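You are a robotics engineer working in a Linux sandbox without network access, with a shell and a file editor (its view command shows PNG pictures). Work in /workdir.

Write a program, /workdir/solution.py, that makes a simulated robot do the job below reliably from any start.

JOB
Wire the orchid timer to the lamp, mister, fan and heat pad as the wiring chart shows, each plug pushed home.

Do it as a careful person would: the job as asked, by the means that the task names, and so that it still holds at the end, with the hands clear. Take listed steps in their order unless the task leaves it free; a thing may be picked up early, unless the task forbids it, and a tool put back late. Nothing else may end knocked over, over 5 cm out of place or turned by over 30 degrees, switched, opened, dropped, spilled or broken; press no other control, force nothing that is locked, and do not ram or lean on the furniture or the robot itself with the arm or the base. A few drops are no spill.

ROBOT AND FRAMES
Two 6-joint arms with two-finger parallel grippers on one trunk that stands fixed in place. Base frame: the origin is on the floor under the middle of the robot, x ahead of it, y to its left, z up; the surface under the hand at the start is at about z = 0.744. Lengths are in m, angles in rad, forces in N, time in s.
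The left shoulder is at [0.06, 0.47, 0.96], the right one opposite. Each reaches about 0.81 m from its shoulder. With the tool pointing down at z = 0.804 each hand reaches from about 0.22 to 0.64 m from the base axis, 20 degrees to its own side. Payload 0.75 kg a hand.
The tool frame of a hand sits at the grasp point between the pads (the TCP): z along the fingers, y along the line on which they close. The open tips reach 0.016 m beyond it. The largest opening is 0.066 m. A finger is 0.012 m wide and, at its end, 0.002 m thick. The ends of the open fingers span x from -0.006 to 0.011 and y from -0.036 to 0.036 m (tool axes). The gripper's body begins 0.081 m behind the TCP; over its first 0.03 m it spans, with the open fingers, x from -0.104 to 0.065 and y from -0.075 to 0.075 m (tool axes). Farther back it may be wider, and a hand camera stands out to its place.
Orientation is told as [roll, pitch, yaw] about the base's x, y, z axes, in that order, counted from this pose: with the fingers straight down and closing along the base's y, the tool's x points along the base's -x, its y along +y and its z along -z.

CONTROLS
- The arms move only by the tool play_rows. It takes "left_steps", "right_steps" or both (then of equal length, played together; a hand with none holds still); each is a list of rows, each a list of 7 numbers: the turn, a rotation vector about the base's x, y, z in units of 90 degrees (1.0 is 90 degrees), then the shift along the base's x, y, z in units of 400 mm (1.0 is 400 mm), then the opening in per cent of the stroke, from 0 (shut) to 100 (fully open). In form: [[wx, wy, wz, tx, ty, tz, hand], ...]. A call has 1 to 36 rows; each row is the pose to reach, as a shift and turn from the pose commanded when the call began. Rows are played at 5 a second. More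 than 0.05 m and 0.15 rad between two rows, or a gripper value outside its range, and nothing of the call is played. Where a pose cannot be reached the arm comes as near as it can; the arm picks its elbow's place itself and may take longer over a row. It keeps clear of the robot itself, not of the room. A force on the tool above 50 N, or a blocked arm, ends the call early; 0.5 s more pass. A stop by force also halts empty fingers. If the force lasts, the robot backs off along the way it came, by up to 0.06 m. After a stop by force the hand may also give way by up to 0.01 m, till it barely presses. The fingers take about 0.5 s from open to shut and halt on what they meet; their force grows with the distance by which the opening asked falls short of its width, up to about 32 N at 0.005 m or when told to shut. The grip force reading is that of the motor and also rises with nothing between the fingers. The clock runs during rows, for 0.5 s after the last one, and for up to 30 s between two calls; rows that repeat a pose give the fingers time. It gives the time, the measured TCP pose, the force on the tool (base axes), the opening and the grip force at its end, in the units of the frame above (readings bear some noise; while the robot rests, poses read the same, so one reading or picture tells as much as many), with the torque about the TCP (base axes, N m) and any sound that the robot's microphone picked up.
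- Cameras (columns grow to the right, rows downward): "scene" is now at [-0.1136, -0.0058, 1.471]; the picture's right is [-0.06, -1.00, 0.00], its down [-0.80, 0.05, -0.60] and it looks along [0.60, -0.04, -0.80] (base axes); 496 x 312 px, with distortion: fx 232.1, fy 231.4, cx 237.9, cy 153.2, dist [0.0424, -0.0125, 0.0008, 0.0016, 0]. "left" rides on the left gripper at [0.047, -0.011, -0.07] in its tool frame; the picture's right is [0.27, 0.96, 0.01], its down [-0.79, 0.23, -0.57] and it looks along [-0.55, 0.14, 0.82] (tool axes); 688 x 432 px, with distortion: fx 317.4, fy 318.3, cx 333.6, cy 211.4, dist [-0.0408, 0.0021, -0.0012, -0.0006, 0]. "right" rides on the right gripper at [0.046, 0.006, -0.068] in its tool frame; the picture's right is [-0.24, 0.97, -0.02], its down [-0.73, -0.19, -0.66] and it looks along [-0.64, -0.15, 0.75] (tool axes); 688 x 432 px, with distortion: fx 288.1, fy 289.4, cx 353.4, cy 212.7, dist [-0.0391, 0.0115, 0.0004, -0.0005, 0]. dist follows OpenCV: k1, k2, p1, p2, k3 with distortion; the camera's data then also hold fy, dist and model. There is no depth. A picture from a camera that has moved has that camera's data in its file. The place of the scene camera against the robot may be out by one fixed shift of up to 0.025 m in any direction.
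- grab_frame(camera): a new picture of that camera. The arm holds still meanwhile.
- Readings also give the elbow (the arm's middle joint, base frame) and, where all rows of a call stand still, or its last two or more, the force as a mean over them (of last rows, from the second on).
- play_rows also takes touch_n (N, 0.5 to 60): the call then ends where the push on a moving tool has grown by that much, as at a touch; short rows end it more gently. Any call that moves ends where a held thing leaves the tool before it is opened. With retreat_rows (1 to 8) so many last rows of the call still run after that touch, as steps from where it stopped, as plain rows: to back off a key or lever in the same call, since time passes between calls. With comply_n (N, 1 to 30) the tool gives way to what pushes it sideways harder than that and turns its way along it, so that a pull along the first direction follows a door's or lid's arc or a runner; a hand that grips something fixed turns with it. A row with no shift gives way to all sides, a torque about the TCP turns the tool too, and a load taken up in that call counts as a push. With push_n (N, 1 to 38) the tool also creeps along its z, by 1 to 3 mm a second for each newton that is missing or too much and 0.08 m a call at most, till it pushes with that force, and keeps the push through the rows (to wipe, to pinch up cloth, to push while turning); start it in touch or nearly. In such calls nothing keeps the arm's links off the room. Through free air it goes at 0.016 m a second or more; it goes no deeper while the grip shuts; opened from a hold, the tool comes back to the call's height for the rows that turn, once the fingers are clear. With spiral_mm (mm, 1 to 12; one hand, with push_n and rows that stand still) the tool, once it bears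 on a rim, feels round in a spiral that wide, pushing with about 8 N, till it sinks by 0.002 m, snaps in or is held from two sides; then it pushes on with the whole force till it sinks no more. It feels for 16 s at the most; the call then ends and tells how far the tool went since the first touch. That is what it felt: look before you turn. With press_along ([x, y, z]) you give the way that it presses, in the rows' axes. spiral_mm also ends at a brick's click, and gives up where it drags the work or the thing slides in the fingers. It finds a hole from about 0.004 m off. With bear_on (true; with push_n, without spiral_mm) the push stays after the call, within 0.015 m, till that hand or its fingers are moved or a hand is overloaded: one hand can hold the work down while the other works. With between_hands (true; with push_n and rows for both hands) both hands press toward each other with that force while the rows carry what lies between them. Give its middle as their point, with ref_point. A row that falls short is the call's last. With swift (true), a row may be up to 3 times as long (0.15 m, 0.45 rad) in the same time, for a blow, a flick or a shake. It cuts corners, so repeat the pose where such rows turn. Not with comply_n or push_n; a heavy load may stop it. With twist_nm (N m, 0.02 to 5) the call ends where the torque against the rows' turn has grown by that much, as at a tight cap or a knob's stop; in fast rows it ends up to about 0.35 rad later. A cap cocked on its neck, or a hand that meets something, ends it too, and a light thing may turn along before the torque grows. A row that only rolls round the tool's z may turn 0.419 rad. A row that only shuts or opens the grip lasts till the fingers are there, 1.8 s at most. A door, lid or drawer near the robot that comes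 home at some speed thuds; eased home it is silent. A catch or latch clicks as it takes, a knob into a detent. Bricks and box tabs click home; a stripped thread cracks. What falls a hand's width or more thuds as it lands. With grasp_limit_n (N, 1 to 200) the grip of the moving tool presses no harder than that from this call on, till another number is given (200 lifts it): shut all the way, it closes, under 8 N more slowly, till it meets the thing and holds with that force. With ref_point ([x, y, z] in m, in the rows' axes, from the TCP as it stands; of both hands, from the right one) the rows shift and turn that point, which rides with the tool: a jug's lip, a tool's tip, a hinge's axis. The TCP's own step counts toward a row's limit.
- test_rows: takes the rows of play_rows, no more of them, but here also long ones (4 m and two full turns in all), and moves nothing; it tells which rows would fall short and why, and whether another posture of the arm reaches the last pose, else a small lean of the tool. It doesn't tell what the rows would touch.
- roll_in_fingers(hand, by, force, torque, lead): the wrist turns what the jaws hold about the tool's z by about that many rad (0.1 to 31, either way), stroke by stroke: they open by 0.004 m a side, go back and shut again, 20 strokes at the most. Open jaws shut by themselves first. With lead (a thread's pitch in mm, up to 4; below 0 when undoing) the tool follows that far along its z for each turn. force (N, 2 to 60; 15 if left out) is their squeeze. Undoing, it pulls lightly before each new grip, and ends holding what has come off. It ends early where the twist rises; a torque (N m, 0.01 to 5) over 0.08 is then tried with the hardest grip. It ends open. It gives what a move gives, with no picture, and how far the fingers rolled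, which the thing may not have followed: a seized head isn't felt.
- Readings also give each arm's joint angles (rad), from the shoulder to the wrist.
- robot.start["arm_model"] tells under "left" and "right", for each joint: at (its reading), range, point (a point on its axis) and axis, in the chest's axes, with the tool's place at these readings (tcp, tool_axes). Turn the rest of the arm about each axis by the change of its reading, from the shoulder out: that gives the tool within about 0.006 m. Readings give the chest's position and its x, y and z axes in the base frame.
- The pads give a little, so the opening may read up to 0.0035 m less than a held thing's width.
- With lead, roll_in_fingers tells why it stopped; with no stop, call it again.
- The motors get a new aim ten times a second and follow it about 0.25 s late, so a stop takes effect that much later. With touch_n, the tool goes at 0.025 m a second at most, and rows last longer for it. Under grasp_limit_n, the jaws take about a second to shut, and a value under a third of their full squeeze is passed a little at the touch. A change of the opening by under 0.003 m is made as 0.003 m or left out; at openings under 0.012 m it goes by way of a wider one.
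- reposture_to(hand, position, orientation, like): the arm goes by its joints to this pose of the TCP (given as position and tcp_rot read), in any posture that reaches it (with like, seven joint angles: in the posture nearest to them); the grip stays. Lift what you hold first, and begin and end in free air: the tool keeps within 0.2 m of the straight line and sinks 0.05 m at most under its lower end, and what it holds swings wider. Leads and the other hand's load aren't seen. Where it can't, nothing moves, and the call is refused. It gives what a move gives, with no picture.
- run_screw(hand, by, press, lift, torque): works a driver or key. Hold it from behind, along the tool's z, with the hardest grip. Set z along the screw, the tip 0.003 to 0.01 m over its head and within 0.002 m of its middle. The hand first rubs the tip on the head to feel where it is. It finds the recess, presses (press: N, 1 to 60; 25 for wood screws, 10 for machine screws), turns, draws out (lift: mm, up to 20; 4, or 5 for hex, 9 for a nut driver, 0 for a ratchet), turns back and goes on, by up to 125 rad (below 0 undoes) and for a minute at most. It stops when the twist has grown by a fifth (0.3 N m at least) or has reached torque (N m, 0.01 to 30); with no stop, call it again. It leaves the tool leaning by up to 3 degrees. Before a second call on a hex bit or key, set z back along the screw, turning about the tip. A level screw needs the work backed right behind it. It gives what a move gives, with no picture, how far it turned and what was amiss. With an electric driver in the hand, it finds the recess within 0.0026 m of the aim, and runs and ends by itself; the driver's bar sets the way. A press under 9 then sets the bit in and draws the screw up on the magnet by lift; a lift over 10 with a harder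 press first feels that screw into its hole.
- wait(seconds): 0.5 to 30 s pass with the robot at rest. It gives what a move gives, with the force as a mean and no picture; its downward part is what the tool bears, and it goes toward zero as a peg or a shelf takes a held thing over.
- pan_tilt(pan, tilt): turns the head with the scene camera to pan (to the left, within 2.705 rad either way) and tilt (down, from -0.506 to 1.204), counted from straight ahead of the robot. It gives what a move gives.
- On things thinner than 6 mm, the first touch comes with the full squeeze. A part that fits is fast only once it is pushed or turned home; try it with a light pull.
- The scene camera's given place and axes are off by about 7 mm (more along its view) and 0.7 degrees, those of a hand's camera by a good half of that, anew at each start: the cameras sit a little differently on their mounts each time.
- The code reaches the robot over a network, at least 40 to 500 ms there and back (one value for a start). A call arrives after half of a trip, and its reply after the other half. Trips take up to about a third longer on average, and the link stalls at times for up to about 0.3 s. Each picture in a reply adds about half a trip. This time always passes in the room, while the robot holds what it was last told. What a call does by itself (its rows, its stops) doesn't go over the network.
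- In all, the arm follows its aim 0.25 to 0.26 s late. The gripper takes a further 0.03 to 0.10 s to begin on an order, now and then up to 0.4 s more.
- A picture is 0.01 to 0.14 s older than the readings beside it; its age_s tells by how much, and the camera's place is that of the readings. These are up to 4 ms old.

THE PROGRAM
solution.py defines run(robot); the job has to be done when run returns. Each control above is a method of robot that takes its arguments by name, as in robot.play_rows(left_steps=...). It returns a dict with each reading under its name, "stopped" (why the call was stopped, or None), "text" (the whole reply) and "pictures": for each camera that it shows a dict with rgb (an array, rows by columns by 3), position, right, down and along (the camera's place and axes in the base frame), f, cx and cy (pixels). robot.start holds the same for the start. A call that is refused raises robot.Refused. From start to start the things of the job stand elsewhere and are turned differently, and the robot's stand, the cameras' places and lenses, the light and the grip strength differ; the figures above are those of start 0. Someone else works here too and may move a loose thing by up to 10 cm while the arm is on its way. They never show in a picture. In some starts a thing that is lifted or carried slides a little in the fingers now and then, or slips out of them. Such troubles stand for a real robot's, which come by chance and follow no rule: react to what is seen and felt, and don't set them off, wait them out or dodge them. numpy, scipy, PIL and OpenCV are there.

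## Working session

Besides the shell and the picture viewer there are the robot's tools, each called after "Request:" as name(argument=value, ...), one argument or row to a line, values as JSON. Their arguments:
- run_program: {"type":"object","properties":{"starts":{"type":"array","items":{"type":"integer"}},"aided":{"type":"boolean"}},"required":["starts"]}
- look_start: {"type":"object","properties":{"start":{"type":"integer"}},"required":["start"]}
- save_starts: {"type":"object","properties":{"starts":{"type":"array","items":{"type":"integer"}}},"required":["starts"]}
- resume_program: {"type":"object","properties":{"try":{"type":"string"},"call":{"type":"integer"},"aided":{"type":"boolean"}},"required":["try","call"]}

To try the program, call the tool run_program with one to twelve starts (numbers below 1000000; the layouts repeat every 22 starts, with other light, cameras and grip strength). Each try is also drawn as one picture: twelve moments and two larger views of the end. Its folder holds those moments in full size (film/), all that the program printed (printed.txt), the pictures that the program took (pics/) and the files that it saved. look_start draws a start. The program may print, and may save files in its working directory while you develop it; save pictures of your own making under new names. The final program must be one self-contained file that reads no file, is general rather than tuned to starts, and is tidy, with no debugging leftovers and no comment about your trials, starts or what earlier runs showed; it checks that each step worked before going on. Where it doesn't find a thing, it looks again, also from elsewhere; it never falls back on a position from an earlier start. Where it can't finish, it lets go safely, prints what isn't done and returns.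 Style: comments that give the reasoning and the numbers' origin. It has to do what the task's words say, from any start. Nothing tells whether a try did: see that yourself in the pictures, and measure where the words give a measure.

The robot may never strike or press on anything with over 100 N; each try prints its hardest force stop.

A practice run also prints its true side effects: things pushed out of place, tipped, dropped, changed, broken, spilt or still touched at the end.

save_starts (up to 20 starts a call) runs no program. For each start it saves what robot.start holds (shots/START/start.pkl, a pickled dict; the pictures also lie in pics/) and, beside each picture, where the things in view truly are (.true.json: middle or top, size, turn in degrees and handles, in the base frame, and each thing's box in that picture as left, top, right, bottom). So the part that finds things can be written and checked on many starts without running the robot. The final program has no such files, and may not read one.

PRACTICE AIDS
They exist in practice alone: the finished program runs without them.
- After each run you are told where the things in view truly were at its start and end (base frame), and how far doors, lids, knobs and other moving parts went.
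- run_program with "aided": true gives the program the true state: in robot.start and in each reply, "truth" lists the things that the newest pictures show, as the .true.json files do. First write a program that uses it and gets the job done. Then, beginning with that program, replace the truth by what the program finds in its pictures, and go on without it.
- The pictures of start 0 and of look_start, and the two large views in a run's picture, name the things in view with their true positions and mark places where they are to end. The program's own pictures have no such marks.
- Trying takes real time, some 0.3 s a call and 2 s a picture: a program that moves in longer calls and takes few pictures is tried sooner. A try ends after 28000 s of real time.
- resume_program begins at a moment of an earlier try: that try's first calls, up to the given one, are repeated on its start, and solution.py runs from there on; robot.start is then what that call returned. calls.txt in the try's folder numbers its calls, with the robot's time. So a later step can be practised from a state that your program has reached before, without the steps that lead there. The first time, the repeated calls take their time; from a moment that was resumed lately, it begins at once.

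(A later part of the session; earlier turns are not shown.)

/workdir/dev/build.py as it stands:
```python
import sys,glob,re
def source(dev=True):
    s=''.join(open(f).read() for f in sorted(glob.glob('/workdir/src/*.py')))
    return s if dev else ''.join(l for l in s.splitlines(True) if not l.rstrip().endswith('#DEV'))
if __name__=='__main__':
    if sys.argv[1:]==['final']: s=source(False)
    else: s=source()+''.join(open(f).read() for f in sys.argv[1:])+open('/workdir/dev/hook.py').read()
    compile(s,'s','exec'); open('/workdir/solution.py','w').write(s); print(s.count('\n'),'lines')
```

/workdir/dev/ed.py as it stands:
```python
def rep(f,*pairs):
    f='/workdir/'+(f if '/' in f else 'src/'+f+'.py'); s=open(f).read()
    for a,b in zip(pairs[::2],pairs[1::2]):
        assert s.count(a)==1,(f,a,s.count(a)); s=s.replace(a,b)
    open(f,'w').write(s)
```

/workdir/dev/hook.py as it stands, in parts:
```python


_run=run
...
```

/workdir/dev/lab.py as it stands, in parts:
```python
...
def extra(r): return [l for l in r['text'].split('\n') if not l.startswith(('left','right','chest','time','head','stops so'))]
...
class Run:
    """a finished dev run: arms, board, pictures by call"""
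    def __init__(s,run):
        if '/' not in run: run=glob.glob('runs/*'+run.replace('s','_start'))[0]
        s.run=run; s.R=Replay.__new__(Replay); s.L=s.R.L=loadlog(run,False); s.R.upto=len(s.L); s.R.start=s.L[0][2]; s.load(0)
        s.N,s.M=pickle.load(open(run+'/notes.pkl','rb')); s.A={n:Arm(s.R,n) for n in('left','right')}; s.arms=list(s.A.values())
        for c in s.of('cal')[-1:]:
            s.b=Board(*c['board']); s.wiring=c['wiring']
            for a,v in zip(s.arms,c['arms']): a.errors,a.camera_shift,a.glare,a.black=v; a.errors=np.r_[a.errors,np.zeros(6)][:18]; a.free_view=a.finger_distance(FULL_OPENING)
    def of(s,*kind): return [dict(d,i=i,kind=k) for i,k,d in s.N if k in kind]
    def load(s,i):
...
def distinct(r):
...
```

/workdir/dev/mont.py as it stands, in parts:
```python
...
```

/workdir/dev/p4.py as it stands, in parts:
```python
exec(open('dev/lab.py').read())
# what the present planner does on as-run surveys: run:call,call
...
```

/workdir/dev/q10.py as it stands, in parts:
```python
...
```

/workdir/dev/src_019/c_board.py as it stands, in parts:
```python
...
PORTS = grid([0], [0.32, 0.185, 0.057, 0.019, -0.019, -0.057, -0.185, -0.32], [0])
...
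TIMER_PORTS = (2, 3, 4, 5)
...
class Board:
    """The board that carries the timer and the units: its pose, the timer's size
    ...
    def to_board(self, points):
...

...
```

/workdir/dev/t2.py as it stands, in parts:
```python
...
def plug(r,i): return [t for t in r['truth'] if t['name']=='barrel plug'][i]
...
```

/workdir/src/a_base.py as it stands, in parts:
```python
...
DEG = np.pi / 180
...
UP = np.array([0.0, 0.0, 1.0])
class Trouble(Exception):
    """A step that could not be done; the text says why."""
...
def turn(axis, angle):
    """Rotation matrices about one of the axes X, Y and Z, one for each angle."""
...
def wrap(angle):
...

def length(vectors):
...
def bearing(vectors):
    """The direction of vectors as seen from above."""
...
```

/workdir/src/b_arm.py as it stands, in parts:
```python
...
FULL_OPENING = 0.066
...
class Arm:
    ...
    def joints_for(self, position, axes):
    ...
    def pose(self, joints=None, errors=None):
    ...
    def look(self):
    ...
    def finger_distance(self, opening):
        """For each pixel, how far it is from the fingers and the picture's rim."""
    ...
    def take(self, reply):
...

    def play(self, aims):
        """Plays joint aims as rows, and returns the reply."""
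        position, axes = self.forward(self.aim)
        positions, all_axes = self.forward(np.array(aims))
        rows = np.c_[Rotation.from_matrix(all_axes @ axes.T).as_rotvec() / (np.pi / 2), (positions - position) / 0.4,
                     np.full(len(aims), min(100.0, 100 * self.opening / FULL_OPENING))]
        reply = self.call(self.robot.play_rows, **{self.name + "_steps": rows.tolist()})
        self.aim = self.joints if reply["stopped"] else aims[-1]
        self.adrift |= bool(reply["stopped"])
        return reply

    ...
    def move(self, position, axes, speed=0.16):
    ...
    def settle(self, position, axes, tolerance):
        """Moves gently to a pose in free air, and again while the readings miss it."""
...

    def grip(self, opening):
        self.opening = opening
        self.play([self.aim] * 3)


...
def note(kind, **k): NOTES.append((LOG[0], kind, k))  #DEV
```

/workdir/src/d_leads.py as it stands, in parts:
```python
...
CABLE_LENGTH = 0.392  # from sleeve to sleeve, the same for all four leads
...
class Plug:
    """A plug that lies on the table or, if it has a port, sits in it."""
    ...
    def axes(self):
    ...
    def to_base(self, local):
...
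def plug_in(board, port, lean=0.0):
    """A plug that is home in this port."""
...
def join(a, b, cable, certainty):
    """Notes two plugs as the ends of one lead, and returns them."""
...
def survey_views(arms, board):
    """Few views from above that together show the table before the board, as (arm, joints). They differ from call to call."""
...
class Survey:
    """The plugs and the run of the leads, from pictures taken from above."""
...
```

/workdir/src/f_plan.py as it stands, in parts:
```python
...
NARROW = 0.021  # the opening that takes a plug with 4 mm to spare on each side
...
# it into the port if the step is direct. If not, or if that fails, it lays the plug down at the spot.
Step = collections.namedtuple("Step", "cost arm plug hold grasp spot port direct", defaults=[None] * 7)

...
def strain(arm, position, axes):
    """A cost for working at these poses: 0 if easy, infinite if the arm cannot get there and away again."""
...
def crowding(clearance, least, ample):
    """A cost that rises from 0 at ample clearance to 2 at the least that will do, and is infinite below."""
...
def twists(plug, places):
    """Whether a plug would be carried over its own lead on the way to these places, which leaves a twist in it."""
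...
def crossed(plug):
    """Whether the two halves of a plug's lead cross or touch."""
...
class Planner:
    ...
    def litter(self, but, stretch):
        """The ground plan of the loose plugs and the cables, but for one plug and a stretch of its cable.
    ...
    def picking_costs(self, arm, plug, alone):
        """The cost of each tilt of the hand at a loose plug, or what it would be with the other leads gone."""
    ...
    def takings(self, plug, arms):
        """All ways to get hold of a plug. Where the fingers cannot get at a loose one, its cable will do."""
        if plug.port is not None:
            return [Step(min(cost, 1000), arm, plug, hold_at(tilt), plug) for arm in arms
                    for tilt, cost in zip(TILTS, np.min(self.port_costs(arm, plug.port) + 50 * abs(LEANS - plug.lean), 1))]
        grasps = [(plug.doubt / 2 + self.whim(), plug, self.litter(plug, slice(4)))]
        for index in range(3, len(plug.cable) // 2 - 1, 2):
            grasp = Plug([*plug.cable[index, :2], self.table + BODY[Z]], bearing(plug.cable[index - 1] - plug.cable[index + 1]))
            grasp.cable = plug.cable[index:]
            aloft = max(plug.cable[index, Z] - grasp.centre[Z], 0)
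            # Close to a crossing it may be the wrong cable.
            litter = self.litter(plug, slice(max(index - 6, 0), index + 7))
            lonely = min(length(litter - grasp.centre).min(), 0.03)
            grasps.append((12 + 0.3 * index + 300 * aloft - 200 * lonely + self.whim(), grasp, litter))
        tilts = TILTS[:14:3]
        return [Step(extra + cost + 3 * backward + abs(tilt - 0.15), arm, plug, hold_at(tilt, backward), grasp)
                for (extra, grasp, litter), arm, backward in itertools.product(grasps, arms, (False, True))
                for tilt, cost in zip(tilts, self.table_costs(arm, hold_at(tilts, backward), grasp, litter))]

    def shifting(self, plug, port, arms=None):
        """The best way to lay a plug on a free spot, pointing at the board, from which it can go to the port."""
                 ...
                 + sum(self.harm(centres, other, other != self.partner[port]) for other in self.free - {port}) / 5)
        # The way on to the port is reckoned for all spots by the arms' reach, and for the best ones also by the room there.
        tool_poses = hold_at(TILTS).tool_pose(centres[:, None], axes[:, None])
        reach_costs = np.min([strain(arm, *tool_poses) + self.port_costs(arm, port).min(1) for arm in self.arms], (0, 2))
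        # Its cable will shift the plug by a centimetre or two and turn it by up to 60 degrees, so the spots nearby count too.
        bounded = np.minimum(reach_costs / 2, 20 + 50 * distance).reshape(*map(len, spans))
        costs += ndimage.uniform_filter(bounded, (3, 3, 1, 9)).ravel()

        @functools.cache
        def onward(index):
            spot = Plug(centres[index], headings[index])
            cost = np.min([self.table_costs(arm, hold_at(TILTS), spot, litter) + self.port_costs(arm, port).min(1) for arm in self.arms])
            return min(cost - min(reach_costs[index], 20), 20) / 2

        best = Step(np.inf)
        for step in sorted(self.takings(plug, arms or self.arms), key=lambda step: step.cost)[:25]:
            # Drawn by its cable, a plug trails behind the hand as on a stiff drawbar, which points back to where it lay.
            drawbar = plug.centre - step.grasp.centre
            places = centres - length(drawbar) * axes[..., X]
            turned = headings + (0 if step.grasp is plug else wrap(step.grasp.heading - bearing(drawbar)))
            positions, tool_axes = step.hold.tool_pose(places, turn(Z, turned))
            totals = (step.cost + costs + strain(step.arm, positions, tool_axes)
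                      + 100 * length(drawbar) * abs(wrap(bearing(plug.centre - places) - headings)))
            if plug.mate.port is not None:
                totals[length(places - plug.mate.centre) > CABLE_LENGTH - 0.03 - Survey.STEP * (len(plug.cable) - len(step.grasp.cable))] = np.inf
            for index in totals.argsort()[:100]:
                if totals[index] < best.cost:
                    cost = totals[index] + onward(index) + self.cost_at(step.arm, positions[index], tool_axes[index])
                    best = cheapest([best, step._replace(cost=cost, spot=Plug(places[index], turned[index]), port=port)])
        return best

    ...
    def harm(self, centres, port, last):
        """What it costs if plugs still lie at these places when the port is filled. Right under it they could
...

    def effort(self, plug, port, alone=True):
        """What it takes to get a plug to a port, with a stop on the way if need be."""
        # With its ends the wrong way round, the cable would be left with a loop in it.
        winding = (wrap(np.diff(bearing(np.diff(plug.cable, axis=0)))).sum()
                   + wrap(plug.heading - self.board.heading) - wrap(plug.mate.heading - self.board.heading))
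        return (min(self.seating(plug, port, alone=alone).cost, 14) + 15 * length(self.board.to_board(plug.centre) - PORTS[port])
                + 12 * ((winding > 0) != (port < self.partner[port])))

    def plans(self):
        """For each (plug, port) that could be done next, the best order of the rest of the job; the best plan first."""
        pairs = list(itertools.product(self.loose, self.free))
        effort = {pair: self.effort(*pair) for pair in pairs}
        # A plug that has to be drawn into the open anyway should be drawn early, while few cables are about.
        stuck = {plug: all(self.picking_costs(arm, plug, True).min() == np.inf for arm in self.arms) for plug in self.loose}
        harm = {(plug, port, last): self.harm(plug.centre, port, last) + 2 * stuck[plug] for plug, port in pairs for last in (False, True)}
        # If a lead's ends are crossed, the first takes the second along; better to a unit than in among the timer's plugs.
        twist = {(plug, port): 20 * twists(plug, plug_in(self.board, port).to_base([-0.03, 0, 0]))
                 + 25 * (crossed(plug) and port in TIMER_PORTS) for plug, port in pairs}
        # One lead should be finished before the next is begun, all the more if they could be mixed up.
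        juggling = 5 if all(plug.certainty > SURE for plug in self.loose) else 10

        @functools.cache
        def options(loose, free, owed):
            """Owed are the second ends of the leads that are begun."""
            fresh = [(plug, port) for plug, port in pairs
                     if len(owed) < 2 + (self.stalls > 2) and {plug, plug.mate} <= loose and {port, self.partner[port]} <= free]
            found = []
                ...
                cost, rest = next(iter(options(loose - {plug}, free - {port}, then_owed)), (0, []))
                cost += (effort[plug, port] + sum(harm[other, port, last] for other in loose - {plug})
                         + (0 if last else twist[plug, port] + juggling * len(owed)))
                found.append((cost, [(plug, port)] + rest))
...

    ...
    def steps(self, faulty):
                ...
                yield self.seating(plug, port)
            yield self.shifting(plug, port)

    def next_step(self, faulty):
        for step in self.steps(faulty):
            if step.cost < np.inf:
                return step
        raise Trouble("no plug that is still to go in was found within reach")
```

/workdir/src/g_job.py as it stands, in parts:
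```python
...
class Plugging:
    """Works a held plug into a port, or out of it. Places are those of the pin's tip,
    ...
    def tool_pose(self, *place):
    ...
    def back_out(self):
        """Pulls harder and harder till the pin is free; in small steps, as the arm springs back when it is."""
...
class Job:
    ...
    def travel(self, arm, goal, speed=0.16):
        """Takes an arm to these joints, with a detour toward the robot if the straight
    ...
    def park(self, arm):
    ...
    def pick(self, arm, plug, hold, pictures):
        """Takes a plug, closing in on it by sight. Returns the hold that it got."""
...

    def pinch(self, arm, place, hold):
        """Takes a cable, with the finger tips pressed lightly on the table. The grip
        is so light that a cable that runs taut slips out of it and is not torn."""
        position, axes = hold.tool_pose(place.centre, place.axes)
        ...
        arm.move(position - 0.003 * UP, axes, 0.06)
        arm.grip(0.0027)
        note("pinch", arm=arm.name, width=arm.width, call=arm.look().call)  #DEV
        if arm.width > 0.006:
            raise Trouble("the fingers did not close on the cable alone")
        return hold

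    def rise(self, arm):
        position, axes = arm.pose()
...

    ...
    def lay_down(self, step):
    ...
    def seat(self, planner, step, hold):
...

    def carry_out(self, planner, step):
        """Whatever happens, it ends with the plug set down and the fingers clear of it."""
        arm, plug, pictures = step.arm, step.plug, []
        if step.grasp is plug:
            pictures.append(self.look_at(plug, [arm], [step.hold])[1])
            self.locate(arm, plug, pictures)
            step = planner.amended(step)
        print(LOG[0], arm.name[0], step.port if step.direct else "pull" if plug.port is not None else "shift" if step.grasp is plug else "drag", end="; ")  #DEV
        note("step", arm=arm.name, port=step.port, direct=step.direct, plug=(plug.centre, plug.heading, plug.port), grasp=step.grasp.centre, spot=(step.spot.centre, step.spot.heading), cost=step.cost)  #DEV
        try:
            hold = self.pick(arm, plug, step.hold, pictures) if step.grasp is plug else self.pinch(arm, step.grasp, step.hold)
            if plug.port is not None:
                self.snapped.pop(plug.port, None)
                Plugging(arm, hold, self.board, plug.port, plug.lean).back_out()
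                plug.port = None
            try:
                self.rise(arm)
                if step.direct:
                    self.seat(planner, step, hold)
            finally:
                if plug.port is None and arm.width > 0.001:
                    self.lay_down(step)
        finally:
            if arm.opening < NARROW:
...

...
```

```bash
cd /workdir && python3 - <<'E'
exec(open('dev/ed.py').read())
rep('f_plan','range(3, len(plug.cable) // 2 - 1, 2)','range(3, len(plug.cable) - 22, 2)',
'''            turned = headings + (0 if step.grasp is plug else wrap(step.grasp.heading - bearing(drawbar)))
            positions, tool_axes = step.hold.tool_pose(places, turn(Z, turned))
            totals = (step.cost + costs + strain(step.arm, positions, tool_axes)
                      + 100 * length(drawbar) * abs(wrap(bearing(plug.centre - places) - headings)))
            if plug.mate.port is not None:
                totals[length(places - plug.mate.centre) > CABLE_LENGTH - 0.03 - Survey.STEP * (len(plug.cable) - len(step.grasp.cable))] = np.inf
''','''            turned = headings + (0 if step.grasp is plug else wrap(step.grasp.heading - bearing(drawbar)))
            totals = step.cost + costs + 100 * length(drawbar) * abs(wrap(bearing(plug.centre - places) - headings))
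            if plug.mate.port is not None:
                # The hand stops short where the cable from the seated end would run taut.
                tether = (places - plug.mate.centre) * [1, 1, 0]
                short = np.maximum(length(tether) - 0.9 * (CABLE_LENGTH - Survey.STEP * (len(plug.cable) - len(step.grasp.cable))) - 0.02, 0)
                places, totals = places - tether * (short / length(tether))[:, None], totals + 200 * short
            positions, tool_axes = step.hold.tool_pose(places, turn(Z, turned))
            totals += strain(step.arm, positions, tool_axes)
''',
'''    def effort(self, plug, port, alone=True):''','''    def sweep(self, plug, port, other):
        """What it costs if the other plug is still loose when this one is carried to the port. Where their cables cross,
        this one's may be the lower. It then sweeps the other toward the board, the farther the nearer both are to the crossing."""
        own, others = np.nonzero(length(plug.cable[:40, None, :2] - other.cable[:60, :2]) < 0.005)
        share = np.max((1 - own / 40) * (1 - others / 60), initial=0) * (other is not plug.mate)
        return 200 * max(share * length(self.board.to_board(plug.centre) - PORTS[port]) + min(self.board.to_board(other.centre)[X] + 0.04, 0), 0)

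    def effort(self, plug, port, alone=True):''',
'''        # If a lead's ends are crossed''','''        sweep = {(*pair, other): self.sweep(*pair, other) for pair in pairs for other in self.loose}
        # If a lead's ends are crossed''',
'sum(harm[other, port, last] for other','sum(harm[other, port, last] + sweep[plug, port, other] for other')
E
python3 dev/p4.py 020s1:53,189,222,254,290 020s13:53
```

```text
(no output)
```

View /workdir/view/a.png

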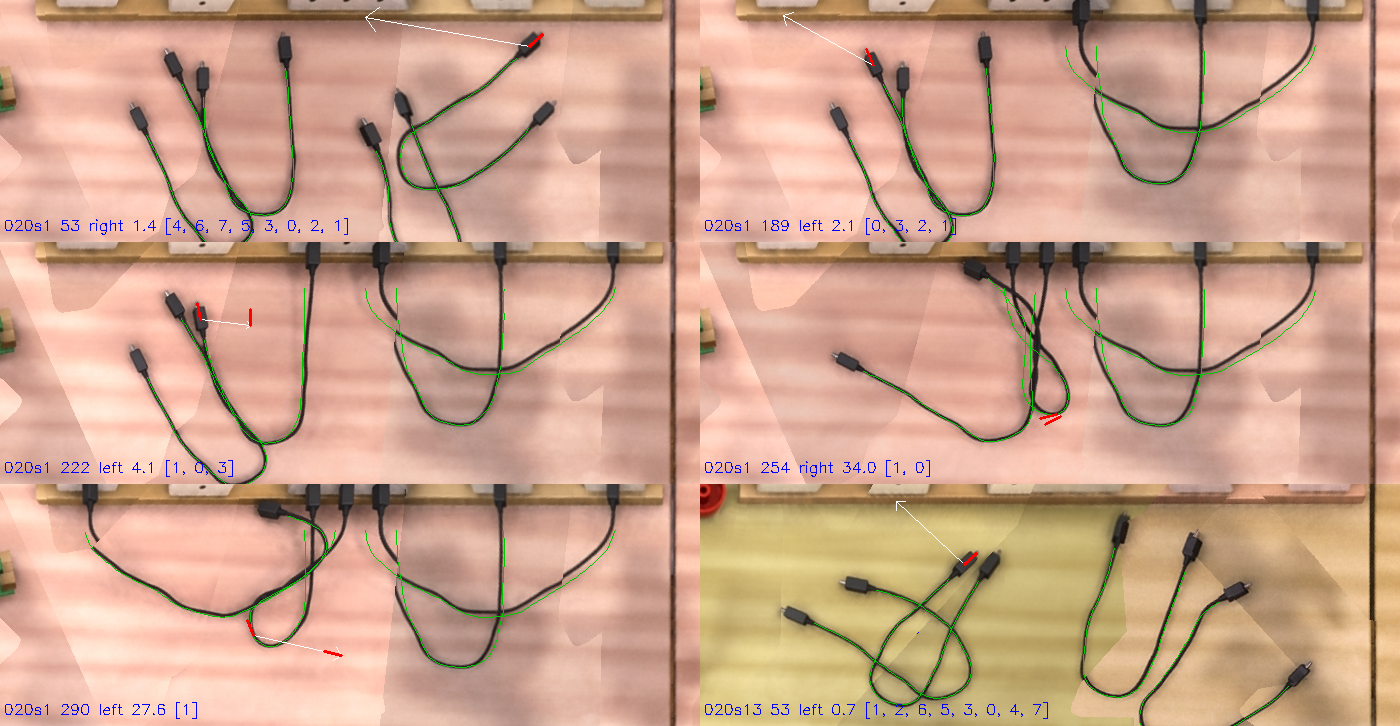

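```bash
cd /workdir && python3 - <<'E'
exec(open('dev/ed.py').read())
rep('f_plan','''            places = centres - length(drawbar) * axes[..., X]
''','''            reach = np.minimum(length(drawbar), spare)
            places = centres - reach[:, None] * axes[..., X]
''','''            totals = step.cost + costs + 100 * length(drawbar) * abs(wrap(bearing(plug.centre - places) - headings))
            if plug.mate.port is not None:
                # The hand stops short where the cable from the seated end would run taut.
                tether = (places - plug.mate.centre) * [1, 1, 0]
                short = np.maximum(length(tether) - 0.9 * (CABLE_LENGTH - Survey.STEP * (len(plug.cable) - len(step.grasp.cable))) - 0.02, 0)
                places, totals = places - tether * (short / length(tether))[:, None], totals + 200 * short
            positions, tool_axes = step.hold.tool_pose(places, turn(Z, turned))
            totals += strain(step.arm, positions, tool_axes)
''','''            positions, tool_axes = step.hold.tool_pose(places, turn(Z, turned))
            totals = (step.cost + costs + strain(step.arm, positions, tool_axes)
                      + length(drawbar) * (100 * abs(wrap(bearing(plug.centre - places) - headings)) + 50 * abs(wrap(bearing(drawbar) - headings))))
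''','''        @functools.cache
        def onward(index):''','''        # If the other end is seated, the cable slides through the fingers once it is taut. This much of it then trails behind them.
        spare = np.full(len(centres), np.inf)
        if plug.mate.port is not None:
            tether = centres - plug.mate.centre
            costs[length(tether) > CABLE_LENGTH - 0.08] = np.inf
            spare = (CABLE_LENGTH ** 2 - length(tether) ** 2) / (2 * (CABLE_LENGTH - (tether * axes[..., X]).sum(1)))

        @functools.cache
        def onward(index):''')
rep('b_arm','''    def play(self, aims):''','''    def play(self, aims, **options):''','''**{self.name + "_steps": rows.tolist()})''','''**{self.name + "_steps": rows.tolist()}, **options)''',
'''    def grip(self, opening):
        self.opening = opening
        self.play([self.aim] * 3)
''','''    def grip(self, opening, force=200):
        self.opening = opening
        self.play([self.aim] * 3, grasp_limit_n=force)
''')
rep('g_job','arm.grip(0.0027)','arm.grip(0, force=2)','runs taut slips out of it and is not torn','runs taut slides through it and is not torn',
'''    def rise(self, arm):''','''    def drag(self, step):
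        """Draws a plug along by its cable, so low that it stays on the table but the fingers pass over the others."""
        self.pinch(step.arm, step.grasp, step.hold)
        for place, height in ((step.grasp, 0.016), (step.spot, 0.016), (step.spot, 0.003)):
            step.arm.move(*step.hold.tool_pose(place.centre + height * UP, place.axes), 0.06)

    def rise(self, arm):''','''            raise Trouble("the fingers did not close on the cable alone")
        return hold
''','''            raise Trouble("the fingers did not close on the cable alone")
''','''    def carry_out(self, planner, step):''','''    def carry(self, planner, step, pictures):
        arm, plug = step.arm, step.plug
        hold = self.pick(arm, plug, step.hold, pictures)
        if plug.port is not None:
            self.snapped.pop(plug.port, None)
            Plugging(arm, hold, self.board, plug.port, plug.lean).back_out()
            plug.port = None
        try:
            self.rise(arm)
            if step.direct:
                self.seat(planner, step, hold)
        finally:
            if plug.port is None and arm.width > 0.001:
                self.lay_down(step)

    def carry_out(self, planner, step):''','''            hold = self.pick(arm, plug, step.hold, pictures) if step.grasp is plug else self.pinch(arm, step.grasp, step.hold)
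            if plug.port is not None:
                self.snapped.pop(plug.port, None)
                Plugging(arm, hold, self.board, plug.port, plug.lean).back_out()
                plug.port = None
            try:
                self.rise(arm)
                if step.direct:
                    self.seat(planner, step, hold)
            finally:
                if plug.port is None and arm.width > 0.001:
                    self.lay_down(step)
        finally:''','''            if step.grasp is plug:
                self.carry(planner, step, pictures)
            else:
                self.drag(step)
        finally:''')
E
cat > dev/resume.py <<'E'
exec(open('dev/lab.py').read())
# python3 dev/resume.py steps run:surveycall ... [extra.py] -> dev build that resumes with the run's calibration; prints the calls to resume from
import base64,subprocess
steps=int(sys.argv[1]); D={}
for a in sys.argv[2:]:
    if a.endswith('.py'): continue
    run,i=a.split(':'); r=Run(run); S=[d for d in r.of('survey') if d['i']<=int(i)]; d=S[-1]; c=d['views'][0][1]-1
    while r.L[c][0]!='play_rows': c-=1
    print(run,'call',c); D[r.L[c][2]['time']]=(r.of('cal')[-1],{p[2]:p[7] for p in d['plugs'] if p[2] is not None},[(p[0],p[1],p[2],p[3],p[4]) for p in S[-2:][0]['plugs']])
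open('dev/_res.py','w').write('''
import pickle,base64
def _gb(self):
    D=pickle.loads(base64.b64decode(%r)); c,self.snapped,P=D[min(D,key=lambda t:abs(t-self.robot.start['time']))]
    self.board=Board(*c['board']); self.wiring=c['wiring']
    for a,v in zip(self.arms,c['arms']): a.errors,a.camera_shift,a.glare,a.black=v; a.free_view=a.finger_distance(FULL_OPENING)
    self.plugs=[Plug(*p[:3]) for p in P]
    for q,p in zip(self.plugs,P): q.mate,q.certainty=self.plugs[p[3]],p[4]
    for a in self.arms: self.park(a)
    self.views=survey_views(self.arms,self.board); note('cal',**{k:v for k,v in c.items() if k not in('i','kind')})
Job.get_bearings=_gb
_init=Job.__init__
def _i(self,robot):
    robot.start=dict(robot.start,pictures={n:robot.grab_frame(camera=n)['pictures'][n] for n in('left','right')}); _init(self,robot)
Job.__init__=_i
_co=Job.carry_out; _n=[0]
class Enough(Exception): pass
def _c(self,*a):
    _n[0]+=1
    if _n[0]>%d: raise Enough
    _co(self,*a)
Job.carry_out=_c
_r0=run
def run(robot):
    try: _r0(robot)
    except Enough: print('enough')
'''%(base64.b64encode(pickle.dumps(D)),steps))
subprocess.run(['python3','dev/build.py','dev/_res.py']+[a for a in sys.argv[2:] if a.endswith('.py')])
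E
python3 - <<'E'
exec(open('/workdir/dev/ed.py').read())
rep('dev/lab.py',"s.R.start=s.L[0][2]; s.load(0)\n","s.R.start=s.L[0][2]; s.load(0)\n        if s.L[1][0]=='grab_frame' and s.L[1][1]['camera']=='left': s.load(1); s.load(2); s.R.start=dict(s.R.start,pictures={**s.L[1][2]['pictures'],**s.L[2][2]['pictures']})\n")
E
python3 dev/p4.py 020s1:254,290 020s13:303 020s18:234; python3 dev/resume.py 4 020s1:254 020s1:290 020s13:303 020s18:234
```

```text
1852 lines
020s1 call 244
020s1 call 280
020s13 call 293
020s18 call 224
```

View /workdir/view/a.png

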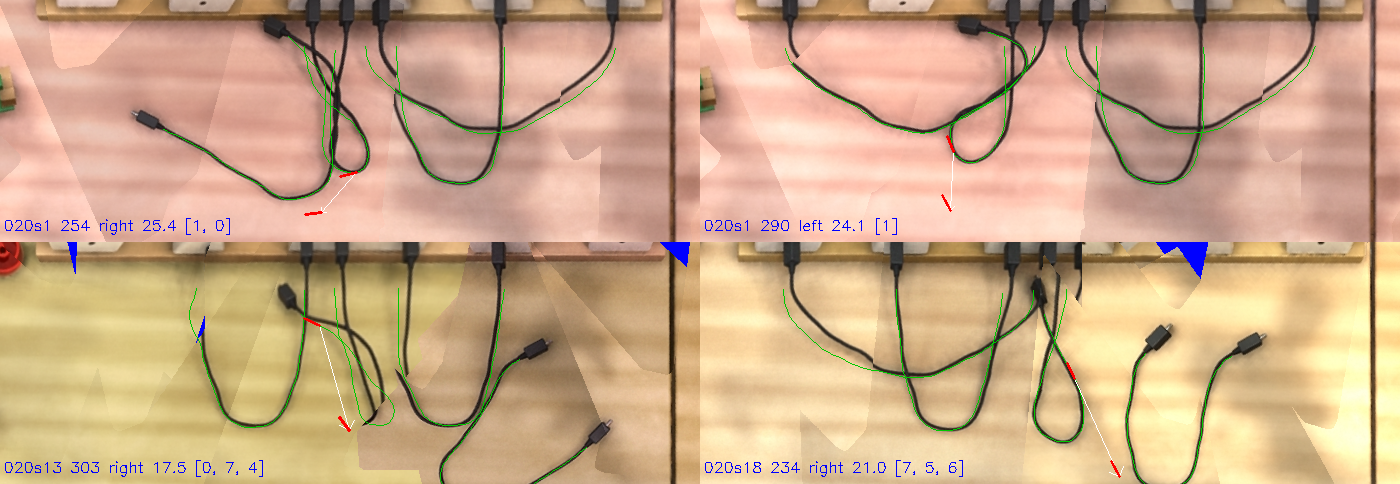

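Request:
resume_program(
  try="020_start1",
  call=280,
  aided=true,
)

```text
start 1: the program ran to its end; ended at 944 s after 174 calls; force stops 0; side effects: none; picture: runs/021_start1/film.png
truly, at the start (base frame, m): black lead middle [0.308, 0.165, 0.74]; barrel plug middle [0.379, 0.254, 0.742], turned 124.0 degrees; barrel plug middle [0.436, 0.185, 0.742], turned 99.0 degrees; black lead middle [0.36, 0.115, 0.741]; barrel plug middle [0.448, 0.222, 0.742], turned 124.0 degrees; barrel plug middle [0.483, 0.092, 0.742], turned 104.0 degrees; black lead middle [0.315, -0.094, 0.738]; barrel plug middle [0.397, -0.022, 0.742], turned 124.0 degrees; barrel plug middle [0.437, -0.059, 0.742], turned 118.0 degrees; black lead middle [0.409, -0.131, 0.741]; barrel plug middle [0.528, -0.199, 0.742], turned 49.0 degrees; barrel plug middle [0.449, -0.227, 0.742], turned 53.0 degrees; perch middle [0.377, 0.424, 0.754], turned -71.0 degrees; perch middle [0.36, 0.474, 0.754], turned -71.0 degrees
truly, at the end (base frame, m): black lead middle [0.42, 0.166, 0.753]; barrel plug middle [0.482, 0.334, 0.769], turned 101.0 degrees; barrel plug middle [0.519, 0.036, 0.77], turned 95.0 degrees; black lead middle [0.37, 0.072, 0.747]; barrel plug middle [0.508, 0.092, 0.747], turned 151.0 degrees; barrel plug middle [0.359, -0.015, 0.742], turned 35.0 degrees; black lead middle [0.427, -0.121, 0.751]; barrel plug middle [0.529, -0.038, 0.769], turned 98.0 degrees; barrel plug middle [0.546, -0.166, 0.769], turned 98.0 degrees; black lead middle [0.461, -0.162, 0.756]; barrel plug middle [0.524, -0.002, 0.77], turned 98.0 degrees; barrel plug middle [0.566, -0.3, 0.77], turned 97.0 degrees; perch middle [0.36, 0.474, 0.754], turned -71.0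 degrees; perch middle [0.343, 0.524, 0.754], turned -71.0 degrees; perch middle [0.377, 0.424, 0.754], turned -71.0 degrees; perch block middle [0.364, 0.503, 0.745], turned -71.0 degrees
19 l drag; Looking again: the fingers did not close on the cable alone.
40 l drag; Looking again: the fingers did not close on the cable alone.
75 l drag; Looking again: the fingers did not close on the cable alone.
Looking again: no plug that is still to go in was found within reach.
136 l drag; enough
```

```bash
cd /workdir && cat > dev/q13.py <<'E'
exec(open('dev/lab.py').read())
# drags of a run
r=Run(sys.argv[1]); print([d['i'] for d in r.of('survey')])
for d in r.of('pinch'):
    a=d['arm']; A=r.A[a]; t=[]
    for i in range(d['i']-1,d['i']+4):
        n,k,x=r.L[i]
        if a+'_position' in x: A.take(x); t.append('%s w%.1f g%.1f F%.0f'%((r.b.to_board(A.pose()[0])*1e3).round().astype(int),x[a+'_width']*1e3,x[a+'_finger_force'],length(A.force)))
    print(d['i'],*t,sep=' | ')
os.system('python3 dev/q10.py %s:%s'%(sys.argv[1],','.join(str(d['i']) for d in distinct(r)[-8:])))
E
python3 dev/q13.py 021s1
```

```text
[19, 40, 75, 108, 136, 173]
24 | [-166  112  -18] w18.4 g2.8 F14 | [-166  112  -17] w21.6 g0.8 F3 | [-167  110   33] w21.3 g0.1 F5 | [-193  227  225] w65.9 g0.1 F4
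45 | [-168  114  -17] w20.8 g2.9 F18 | [-168  113  -17] w23.0 g6.1 F14 | [-168  112   33] w20.5 g0.0 F6 | [-281  258  223] w65.9 g0.0 F7
81 | [-127   54  -17] w18.9 g3.2 F13 | [-127   55  -17] w21.3 g0.0 F2 | [-129   54   33] w21.3 g0.1 F6 | [-252  275  221] w65.6 g0.1 F9
142 | [-128   53  -17] w2.7 g13.0 F13 | [-130   56   -2] w2.7 g14.1 F12 | [-268   -6   -2] w3.8 g3.0 F10 | [-267   -9  -14] w3.8 g3.5 F9
```

View /workdir/view/a.png

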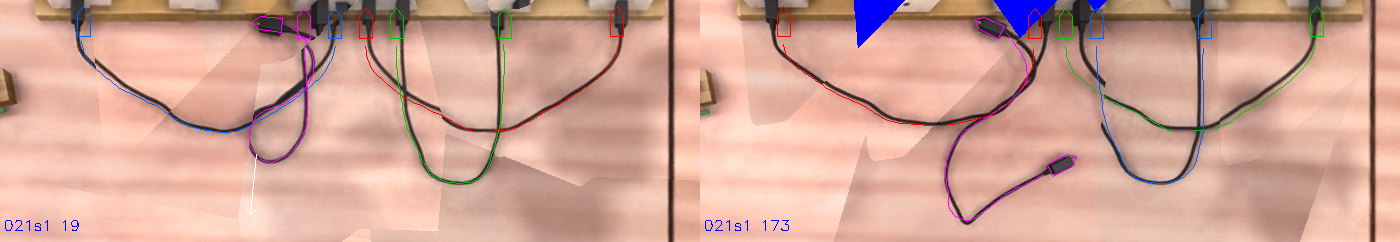

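```bash
cd /workdir && python3 - <<'E'
exec(open('dev/ed.py').read())
rep('b_arm','''    def play(self, aims, **options):''','''    def play(self, aims):''','''**{self.name + "_steps": rows.tolist()}, **options)''','''**{self.name + "_steps": rows.tolist()})''',
'''    def grip(self, opening, force=200):
        self.opening = opening
        self.play([self.aim] * 3, grasp_limit_n=force)
''','''    def grip(self, opening):
        self.opening = opening
        self.play([self.aim] * 3)
''')
s=open('src/g_job.py').read()
a,b=s.index('    def pinch(self'),s.index('    def rise(self')
s=s[:a]+'''    def drag(self, step):
        """Draws a plug along by its 4 mm cable. The fingers pinch that lightly and pass just over the other
        leads. If it has to slide, they stay loosely round it instead, with their tips on the table."""
        arm = step.arm
        opening, height = (0.007, -0.003) if step.sliding else (0.0027, 0.016)
        (start, start_axes), (end, end_axes) = (step.hold.tool_pose(place.centre, place.axes) for place in (step.grasp, step.spot))
        arm.opening = NARROW
        self.travel(arm, arm.joints_for(start + 0.05 * UP, start_axes))
        arm.settle(start + 0.012 * UP, start_axes, 0.002)
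        arm.move(start - 0.003 * UP, start_axes, 0.06)
        arm.grip(opening)
        note("pinch", arm=arm.name, width=arm.width, call=arm.look().call)  #DEV
        if arm.width > opening + 0.0035:
            raise Trouble("the fingers did not close on the cable alone")
        arm.move(start + height * UP, start_axes, 0.06)
        arm.move(end + height * UP, end_axes, 0.06)
        arm.move(end + 0.002 * UP, end_axes, 0.06)

'''+s[b:]
open('src/g_job.py','w').write(s)
rep('f_plan','''Step = collections.namedtuple("Step", "cost arm plug hold grasp spot port direct", defaults=[None] * 7)''',
'''Step = collections.namedtuple("Step", "cost arm plug hold grasp spot port direct sliding", defaults=[None] * 8)''',
'''            reach = np.minimum(length(drawbar), spare)
            places = centres - reach[:, None] * axes[..., X]
''','''            sliding = spare < Survey.STEP * (len(plug.cable) - len(step.grasp.cable))
            places = centres - np.where(sliding, spare, length(drawbar))[:, None] * axes[..., X]
''','''            for index in totals.argsort()[:100]:''','''            totals[sliding] += 3 + crowding(others.query(np.linspace(step.grasp.centre, places[sliding], 20)[..., :2])[0].min(0), 0.01, 0.025)
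            for index in totals.argsort()[:100]:''',
'spot=Plug(places[index], turned[index]), port=port)','spot=Plug(places[index], turned[index]), port=port, sliding=sliding[index])',
'''        best = Step(np.inf)
        for step in sorted(self.takings''','''        best, others = Step(np.inf), cKDTree(self.litter(plug, slice(None))[:, :2])
        for step in sorted(self.takings''')
E
python3 dev/resume.py 4 020s1:254 020s1:290 020s13:303 020s18:234
```

```text
1852 lines
020s1 call 244
020s1 call 280
020s13 call 293
020s18 call 224
```

Request:
resume_program(
  try="020_start1",
  call=280,
  aided=true,
)

```text
start 1: the program ran to its end; ended at 880 s after 149 calls; force stops 0; side effects: none; picture: runs/022_start1/film.png
truly, at the start (base frame, m): black lead middle [0.308, 0.165, 0.74]; barrel plug middle [0.379, 0.254, 0.742], turned 124.0 degrees; barrel plug middle [0.436, 0.185, 0.742], turned 99.0 degrees; black lead middle [0.36, 0.115, 0.741]; barrel plug middle [0.448, 0.222, 0.742], turned 124.0 degrees; barrel plug middle [0.483, 0.092, 0.742], turned 104.0 degrees; black lead middle [0.315, -0.094, 0.738]; barrel plug middle [0.397, -0.022, 0.742], turned 124.0 degrees; barrel plug middle [0.437, -0.059, 0.742], turned 118.0 degrees; black lead middle [0.409, -0.131, 0.741]; barrel plug middle [0.528, -0.199, 0.742], turned 49.0 degrees; barrel plug middle [0.449, -0.227, 0.742], turned 53.0 degrees; perch middle [0.377, 0.424, 0.754], turned -71.0 degrees; perch middle [0.36, 0.474, 0.754], turned -71.0 degrees
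truly, at the end (base frame, m): black lead middle [0.417, 0.173, 0.754]; barrel plug middle [0.482, 0.334, 0.769], turned 99.0 degrees; barrel plug middle [0.519, 0.036, 0.77], turned 94.0 degrees; black lead middle [0.409, 0.095, 0.751]; barrel plug middle [0.504, 0.092, 0.746], turned 130.0 degrees; barrel plug middle [0.513, 0.073, 0.77], turned 94.0 degrees; black lead middle [0.427, -0.121, 0.751]; barrel plug middle [0.529, -0.038, 0.769], turned 98.0 degrees; barrel plug middle [0.546, -0.166, 0.769], turned 98.0 degrees; black lead middle [0.461, -0.162, 0.756]; barrel plug middle [0.524, -0.002, 0.77], turned 98.0 degrees; barrel plug middle [0.566, -0.3, 0.77], turned 97.0 degrees; perch middle [0.36, 0.474, 0.754], turned -71.0 degrees; perch middle [0.343, 0.524, 0.754], turned -71.0 degrees; perch middle [0.377, 0.424, 0.754], turned -71.0 degrees; perch block middle [0.364, 0.503, 0.745], turned -71.0 degrees
14 l drag; 39 l 2; 70 l drag; Looking again: the fingers did not close on the cable alone.
106 l drag; enough
```

```bash
cd /workdir && python3 dev/q13.py 022s1
```

```text
[14, 36, 70, 106, 148]
20 | [-147   58  -17] w3.2 g2.8 F15 | [-147   60   -2] w3.5 g3.2 F6 | [-212   85   -1] w3.5 g3.9 F12 | [-213   84  -17] w3.5 g3.8 F10
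77 | [-141   71  -18] w6.7 g8.2 F14 | [-141   73  -17] w20.3 g0.1 F5 | [-143   73   32] w21.3 g0.1 F5 | [-249  263  223] w65.9 g0.1 F8
113 | [-166  127  -18] w10.0 g9.1 F17 | [-166  127  -18] w10.0 g9.2 F18 | [-202  122  -11] w9.2 g7.1 F21 | [-204  126  -11] w9.5 g7.5 F15
```

View /workdir/view/a.png

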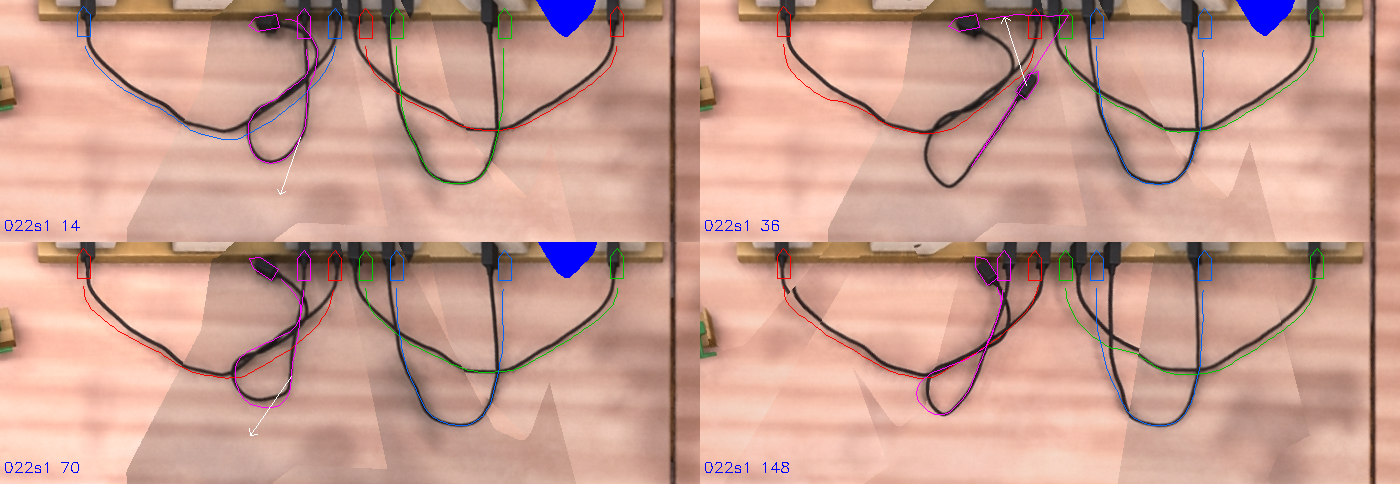

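```bash
cd /workdir && python3 - <<'E'
exec(open('dev/lab.py').read())
r=Run('022s1'); A=r.A['left']
for s in r.of('step'): print(s['i'],(r.b.to_board(s['grasp'])*1e3).round(),(r.b.to_board(s['spot'][0])*1e3).round(),round((s['spot'][1]-r.b.heading)/DEG),round(s['cost'],1))
for m in r.M:
    if 108<=m[-1]<=118: print(m[-1],'goal',(r.b.to_board(A.pose(m[2])[0])*1e3).round(1),'got',(r.b.to_board(A.pose(m[5])[0])*1e3).round(1),((m[5]-m[2])*1e3).round(),r.L[m[-1]][2]['left_ft_force'])
E
```

```text
14 [-144.   59.  -29.] [-212.   84.  -29.] -22 24.2
39 [-82.  28. -30.] [-82.  28. -30.] -36 3.4
70 [-140.   71.  -29.] [-212.  120.  -29.] -18 24.8
106 [-165.  128.  -29.] [-237.  120.  -29.] 58 33.1
108 goal [-165.7  127.2   31.4] got [-165.2  129.    31.2] [-3. -2.  5. -1. -1. -8.] [-4.4, 5.8, 1.9]
109 goal [-165.7  127.2   -6.6] got [-167.8  130.3   -8.9] [ 2.  2.  7. -5.  3.  2.] [-3.9, 5.3, 3.3]
110 goal [-165.7  127.2   -6.6] got [-165.7  126.7   -6.2] [ 1. -0. -1. -0.  0. -0.] [-0.1, -0.8, -5.7]
111 goal [-165.7  127.2  -21.6] got [-164.7  126.1  -17.1] [ 0. -9. -1. -3.  5.  0.] [-2.7, 3.0, 9.5]
114 goal [-165.7  127.2  -21.6] got [-166.4  127.2  -17.5] [ 3. -9.  1. -2. 11. -5.] [-6.8, 7.8, 14.7]
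115 goal [-237.4  119.2  -21.6] got [-202.4  121.8  -11.1] [-72. -16. -17. -17. -10.  17.] [19.7, -7.5, -2.7]
116 goal [-237.4  119.2  -16.6] got [-203.7  125.6  -11.2] [-72.  -6. -13. -18. -10.  22.] [14.6, 0.5, 3.2]
118 goal [-213.   122.6   36.9] got [-204.9  122.6   37.9] [-16.   2.  -8.  -4.  -4.   2.] [4.7, -2.5, -6.2]
```

```bash
cd /workdir && python3 - <<'E'
exec(open('dev/ed.py').read())
rep('g_job','''        """Draws a plug along by its 4 mm cable. The fingers pinch that lightly and pass just over the other
        leads. If it has to slide, they stay loosely round it instead, with their tips on the table."""
        arm = step.arm
        opening, height = (0.007, -0.003) if step.sliding else (0.0027, 0.016)
''','''        """Draws a plug along the table by its cable, with the fingers passing just over the other leads."""
        arm = step.arm
''','''        arm.move(start - 0.003 * UP, start_axes, 0.06)
        arm.grip(opening)
''','''        arm.move(start - 0.0005 * UP, start_axes, 0.06)
        # On the 4 mm cable this is a grip of some 4 N, too light to tear it.
        arm.grip(0.0025)
''','opening + 0.0035','0.0065','start + height * UP','start + 0.016 * UP','end + height * UP','end + 0.016 * UP')
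rep('f_plan','direct sliding", defaults=[None] * 8','direct", defaults=[None] * 7',
'''        # If the other end is seated, the cable slides through the fingers once it is taut. This much of it then trails behind them.
        spare = np.full(len(centres), np.inf)
        if plug.mate.port is not None:
            tether = centres - plug.mate.centre
            costs[length(tether) > CABLE_LENGTH - 0.08] = np.inf
            spare = (CABLE_LENGTH ** 2 - length(tether) ** 2) / (2 * (CABLE_LENGTH - (tether * axes[..., X]).sum(1)))

''','','''            sliding = spare < Survey.STEP * (len(plug.cable) - len(step.grasp.cable))
            places = centres - np.where(sliding, spare, length(drawbar))[:, None] * axes[..., X]
''','''            places = centres - length(drawbar) * axes[..., X]
''','''            totals[sliding] += 3 + crowding(others.query(np.linspace(step.grasp.centre, places[sliding], 20)[..., :2])[0].min(0), 0.01, 0.025)
''','''            if plug.mate.port is not None:
                tether = CABLE_LENGTH - Survey.STEP * (len(plug.cable) - len(step.grasp.cable))
                totals[length(places - plug.mate.centre) > 0.9 * tether] = np.inf
''',', sliding=sliding[index]','','''        best, others = Step(np.inf), cKDTree(self.litter(plug, slice(None))[:, :2])
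''','''        best = Step(np.inf)
''','''        # If a lead's ends are crossed, the first takes the second along; better to a unit than in among the timer's plugs.
        twist = {(plug, port): 20 * twists(plug, plug_in(self.board, port).to_base([-0.03, 0, 0]))
                 + 25 * (crossed(plug) and port in TIMER_PORTS) for plug, port in pairs}
''','''        # If a lead's ends are crossed, the first takes the second along; better to a unit than in among the timer's plugs.
        beginning = {(plug, port): 20 * twists(plug, plug_in(self.board, port).to_base([-0.03, 0, 0]))
                     + 25 * (crossed(plug) and port in TIMER_PORTS) + 30 * stuck[plug.mate] * (self.stalls > 0) for plug, port in pairs}
''','twist[plug, port] + juggling','beginning[plug, port] + juggling',
'''            yield self.shifting(plug, port)

''','''            yield self.shifting(plug, port)
        # A lead that is free at both ends can be drawn out farther.
        for plug in self.loose:
            if plug.mate.port is not None and self.stalls >= 1:
                yield self.shifting(plug.mate, plug.mate.port)

''')
E
python3 dev/resume.py 6 020s1:254 020s1:290 020s13:303 020s18:234
```

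```text
1849 lines
020s1 call 244
020s1 call 280
020s13 call 293
020s18 call 224
```

Request:
resume_program(
  try="020_start1",
  call=280,
  aided=true,
)

```text
start 1: the program ran to its end; ended at 567 s after 17 calls; force stops 0; side effects: none; picture: runs/023_start1/film.png
truly, at the start (base frame, m): black lead middle [0.308, 0.165, 0.74]; barrel plug middle [0.379, 0.254, 0.742], turned 124.0 degrees; barrel plug middle [0.436, 0.185, 0.742], turned 99.0 degrees; black lead middle [0.36, 0.115, 0.741]; barrel plug middle [0.448, 0.222, 0.742], turned 124.0 degrees; barrel plug middle [0.483, 0.092, 0.742], turned 104.0 degrees; black lead middle [0.315, -0.094, 0.738]; barrel plug middle [0.397, -0.022, 0.742], turned 124.0 degrees; barrel plug middle [0.437, -0.059, 0.742], turned 118.0 degrees; black lead middle [0.409, -0.131, 0.741]; barrel plug middle [0.528, -0.199, 0.742], turned 49.0 degrees; barrel plug middle [0.449, -0.227, 0.742], turned 53.0 degrees; perch middle [0.377, 0.424, 0.754], turned -71.0 degrees; perch middle [0.36, 0.474, 0.754], turned -71.0 degrees
truly, at the end (base frame, m): black lead middle [0.417, 0.173, 0.755]; barrel plug middle [0.482, 0.334, 0.769], turned 99.0 degrees; barrel plug middle [0.519, 0.036, 0.77], turned 96.0 degrees; black lead middle [0.422, 0.076, 0.754]; barrel plug middle [0.506, 0.114, 0.748], turned 157.0 degrees; barrel plug middle [0.514, 0.072, 0.769], turned 99.0 degrees; black lead middle [0.427, -0.121, 0.751]; barrel plug middle [0.529, -0.038, 0.769], turned 98.0 degrees; barrel plug middle [0.546, -0.166, 0.769], turned 98.0 degrees; black lead middle [0.461, -0.162, 0.756]; barrel plug middle [0.524, -0.002, 0.77], turned 98.0 degrees; barrel plug middle [0.566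, -0.3, 0.77], turned 97.0 degrees; perch middle [0.36, 0.474, 0.754], turned -71.0 degrees; perch middle [0.343, 0.524, 0.754], turned -71.0 degrees; perch middle [0.377, 0.424, 0.754], turned -71.0 degrees; perch block middle [0.364, 0.503, 0.745], turned -71.0 degrees
 ~~~~~~~~^^
  File "solution.py", line 1778, in work
    self.carry_out(planner, planner.next_step(faulty))
                            ~~~~~~~~~~~~~~~~~^^^^^^^^
  File "solution.py", line 1408, in next_step
    for step in self.steps(faulty):
                ~~~~~~~~~~^^^^^^^^
  File "solution.py", line 1395, in steps
    for (plug, port), *rest in self.plans():
                               ~~~~~~~~~~^^
  File "solution.py", line 1363, in plans
    + 25 * (crossed(plug) and port in TIMER_PORTS) + 30 * stuck[plug.mate] * (self.stalls > 0) for plug, port in pairs}
                                                          ~~~~~^^^^^^^^^^^
KeyError: <<run_path>.Plug object at 0x7ff3811896d0>
```

```bash
cd /workdir && python3 dev/q13.py 023s1
```

```text
[16]
```

View /workdir/view/a.png

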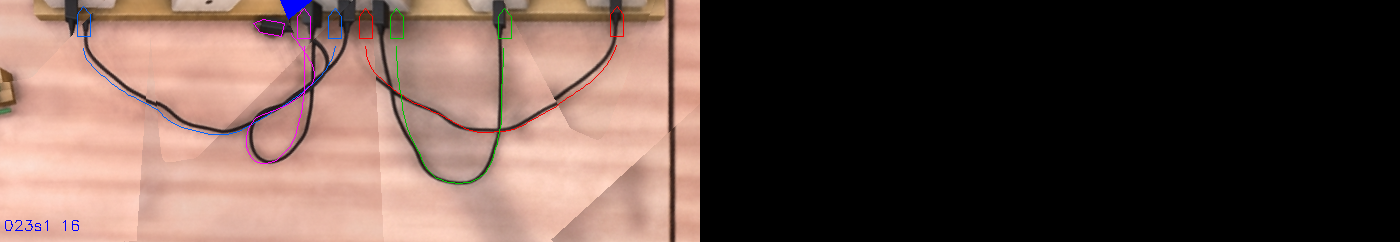

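```bash
cd /workdir && python3 - <<'E'
exec(open('dev/ed.py').read())
rep('f_plan','''{plug: all(self.picking_costs(arm, plug, True).min() == np.inf for arm in self.arms) for plug in self.loose}''','''{plug for plug in self.loose if all(self.picking_costs(arm, plug, True).min() == np.inf for arm in self.arms)}''',
'2 * stuck[plug]','2 * (plug in stuck)','30 * stuck[plug.mate] * (self.stalls > 0)','30 * (plug.mate in stuck and self.stalls > 0)')
E
python3 dev/p4.py 020s1:254,290 020s13:303 020s18:234 && python3 dev/resume.py 6 020s1:254 020s1:290 020s13:303 020s18:234
```

```text
020s1 290 no plug that is still to go in was found within reach
1849 lines
020s1 call 244
020s1 call 280
020s13 call 293
020s18 call 224
```

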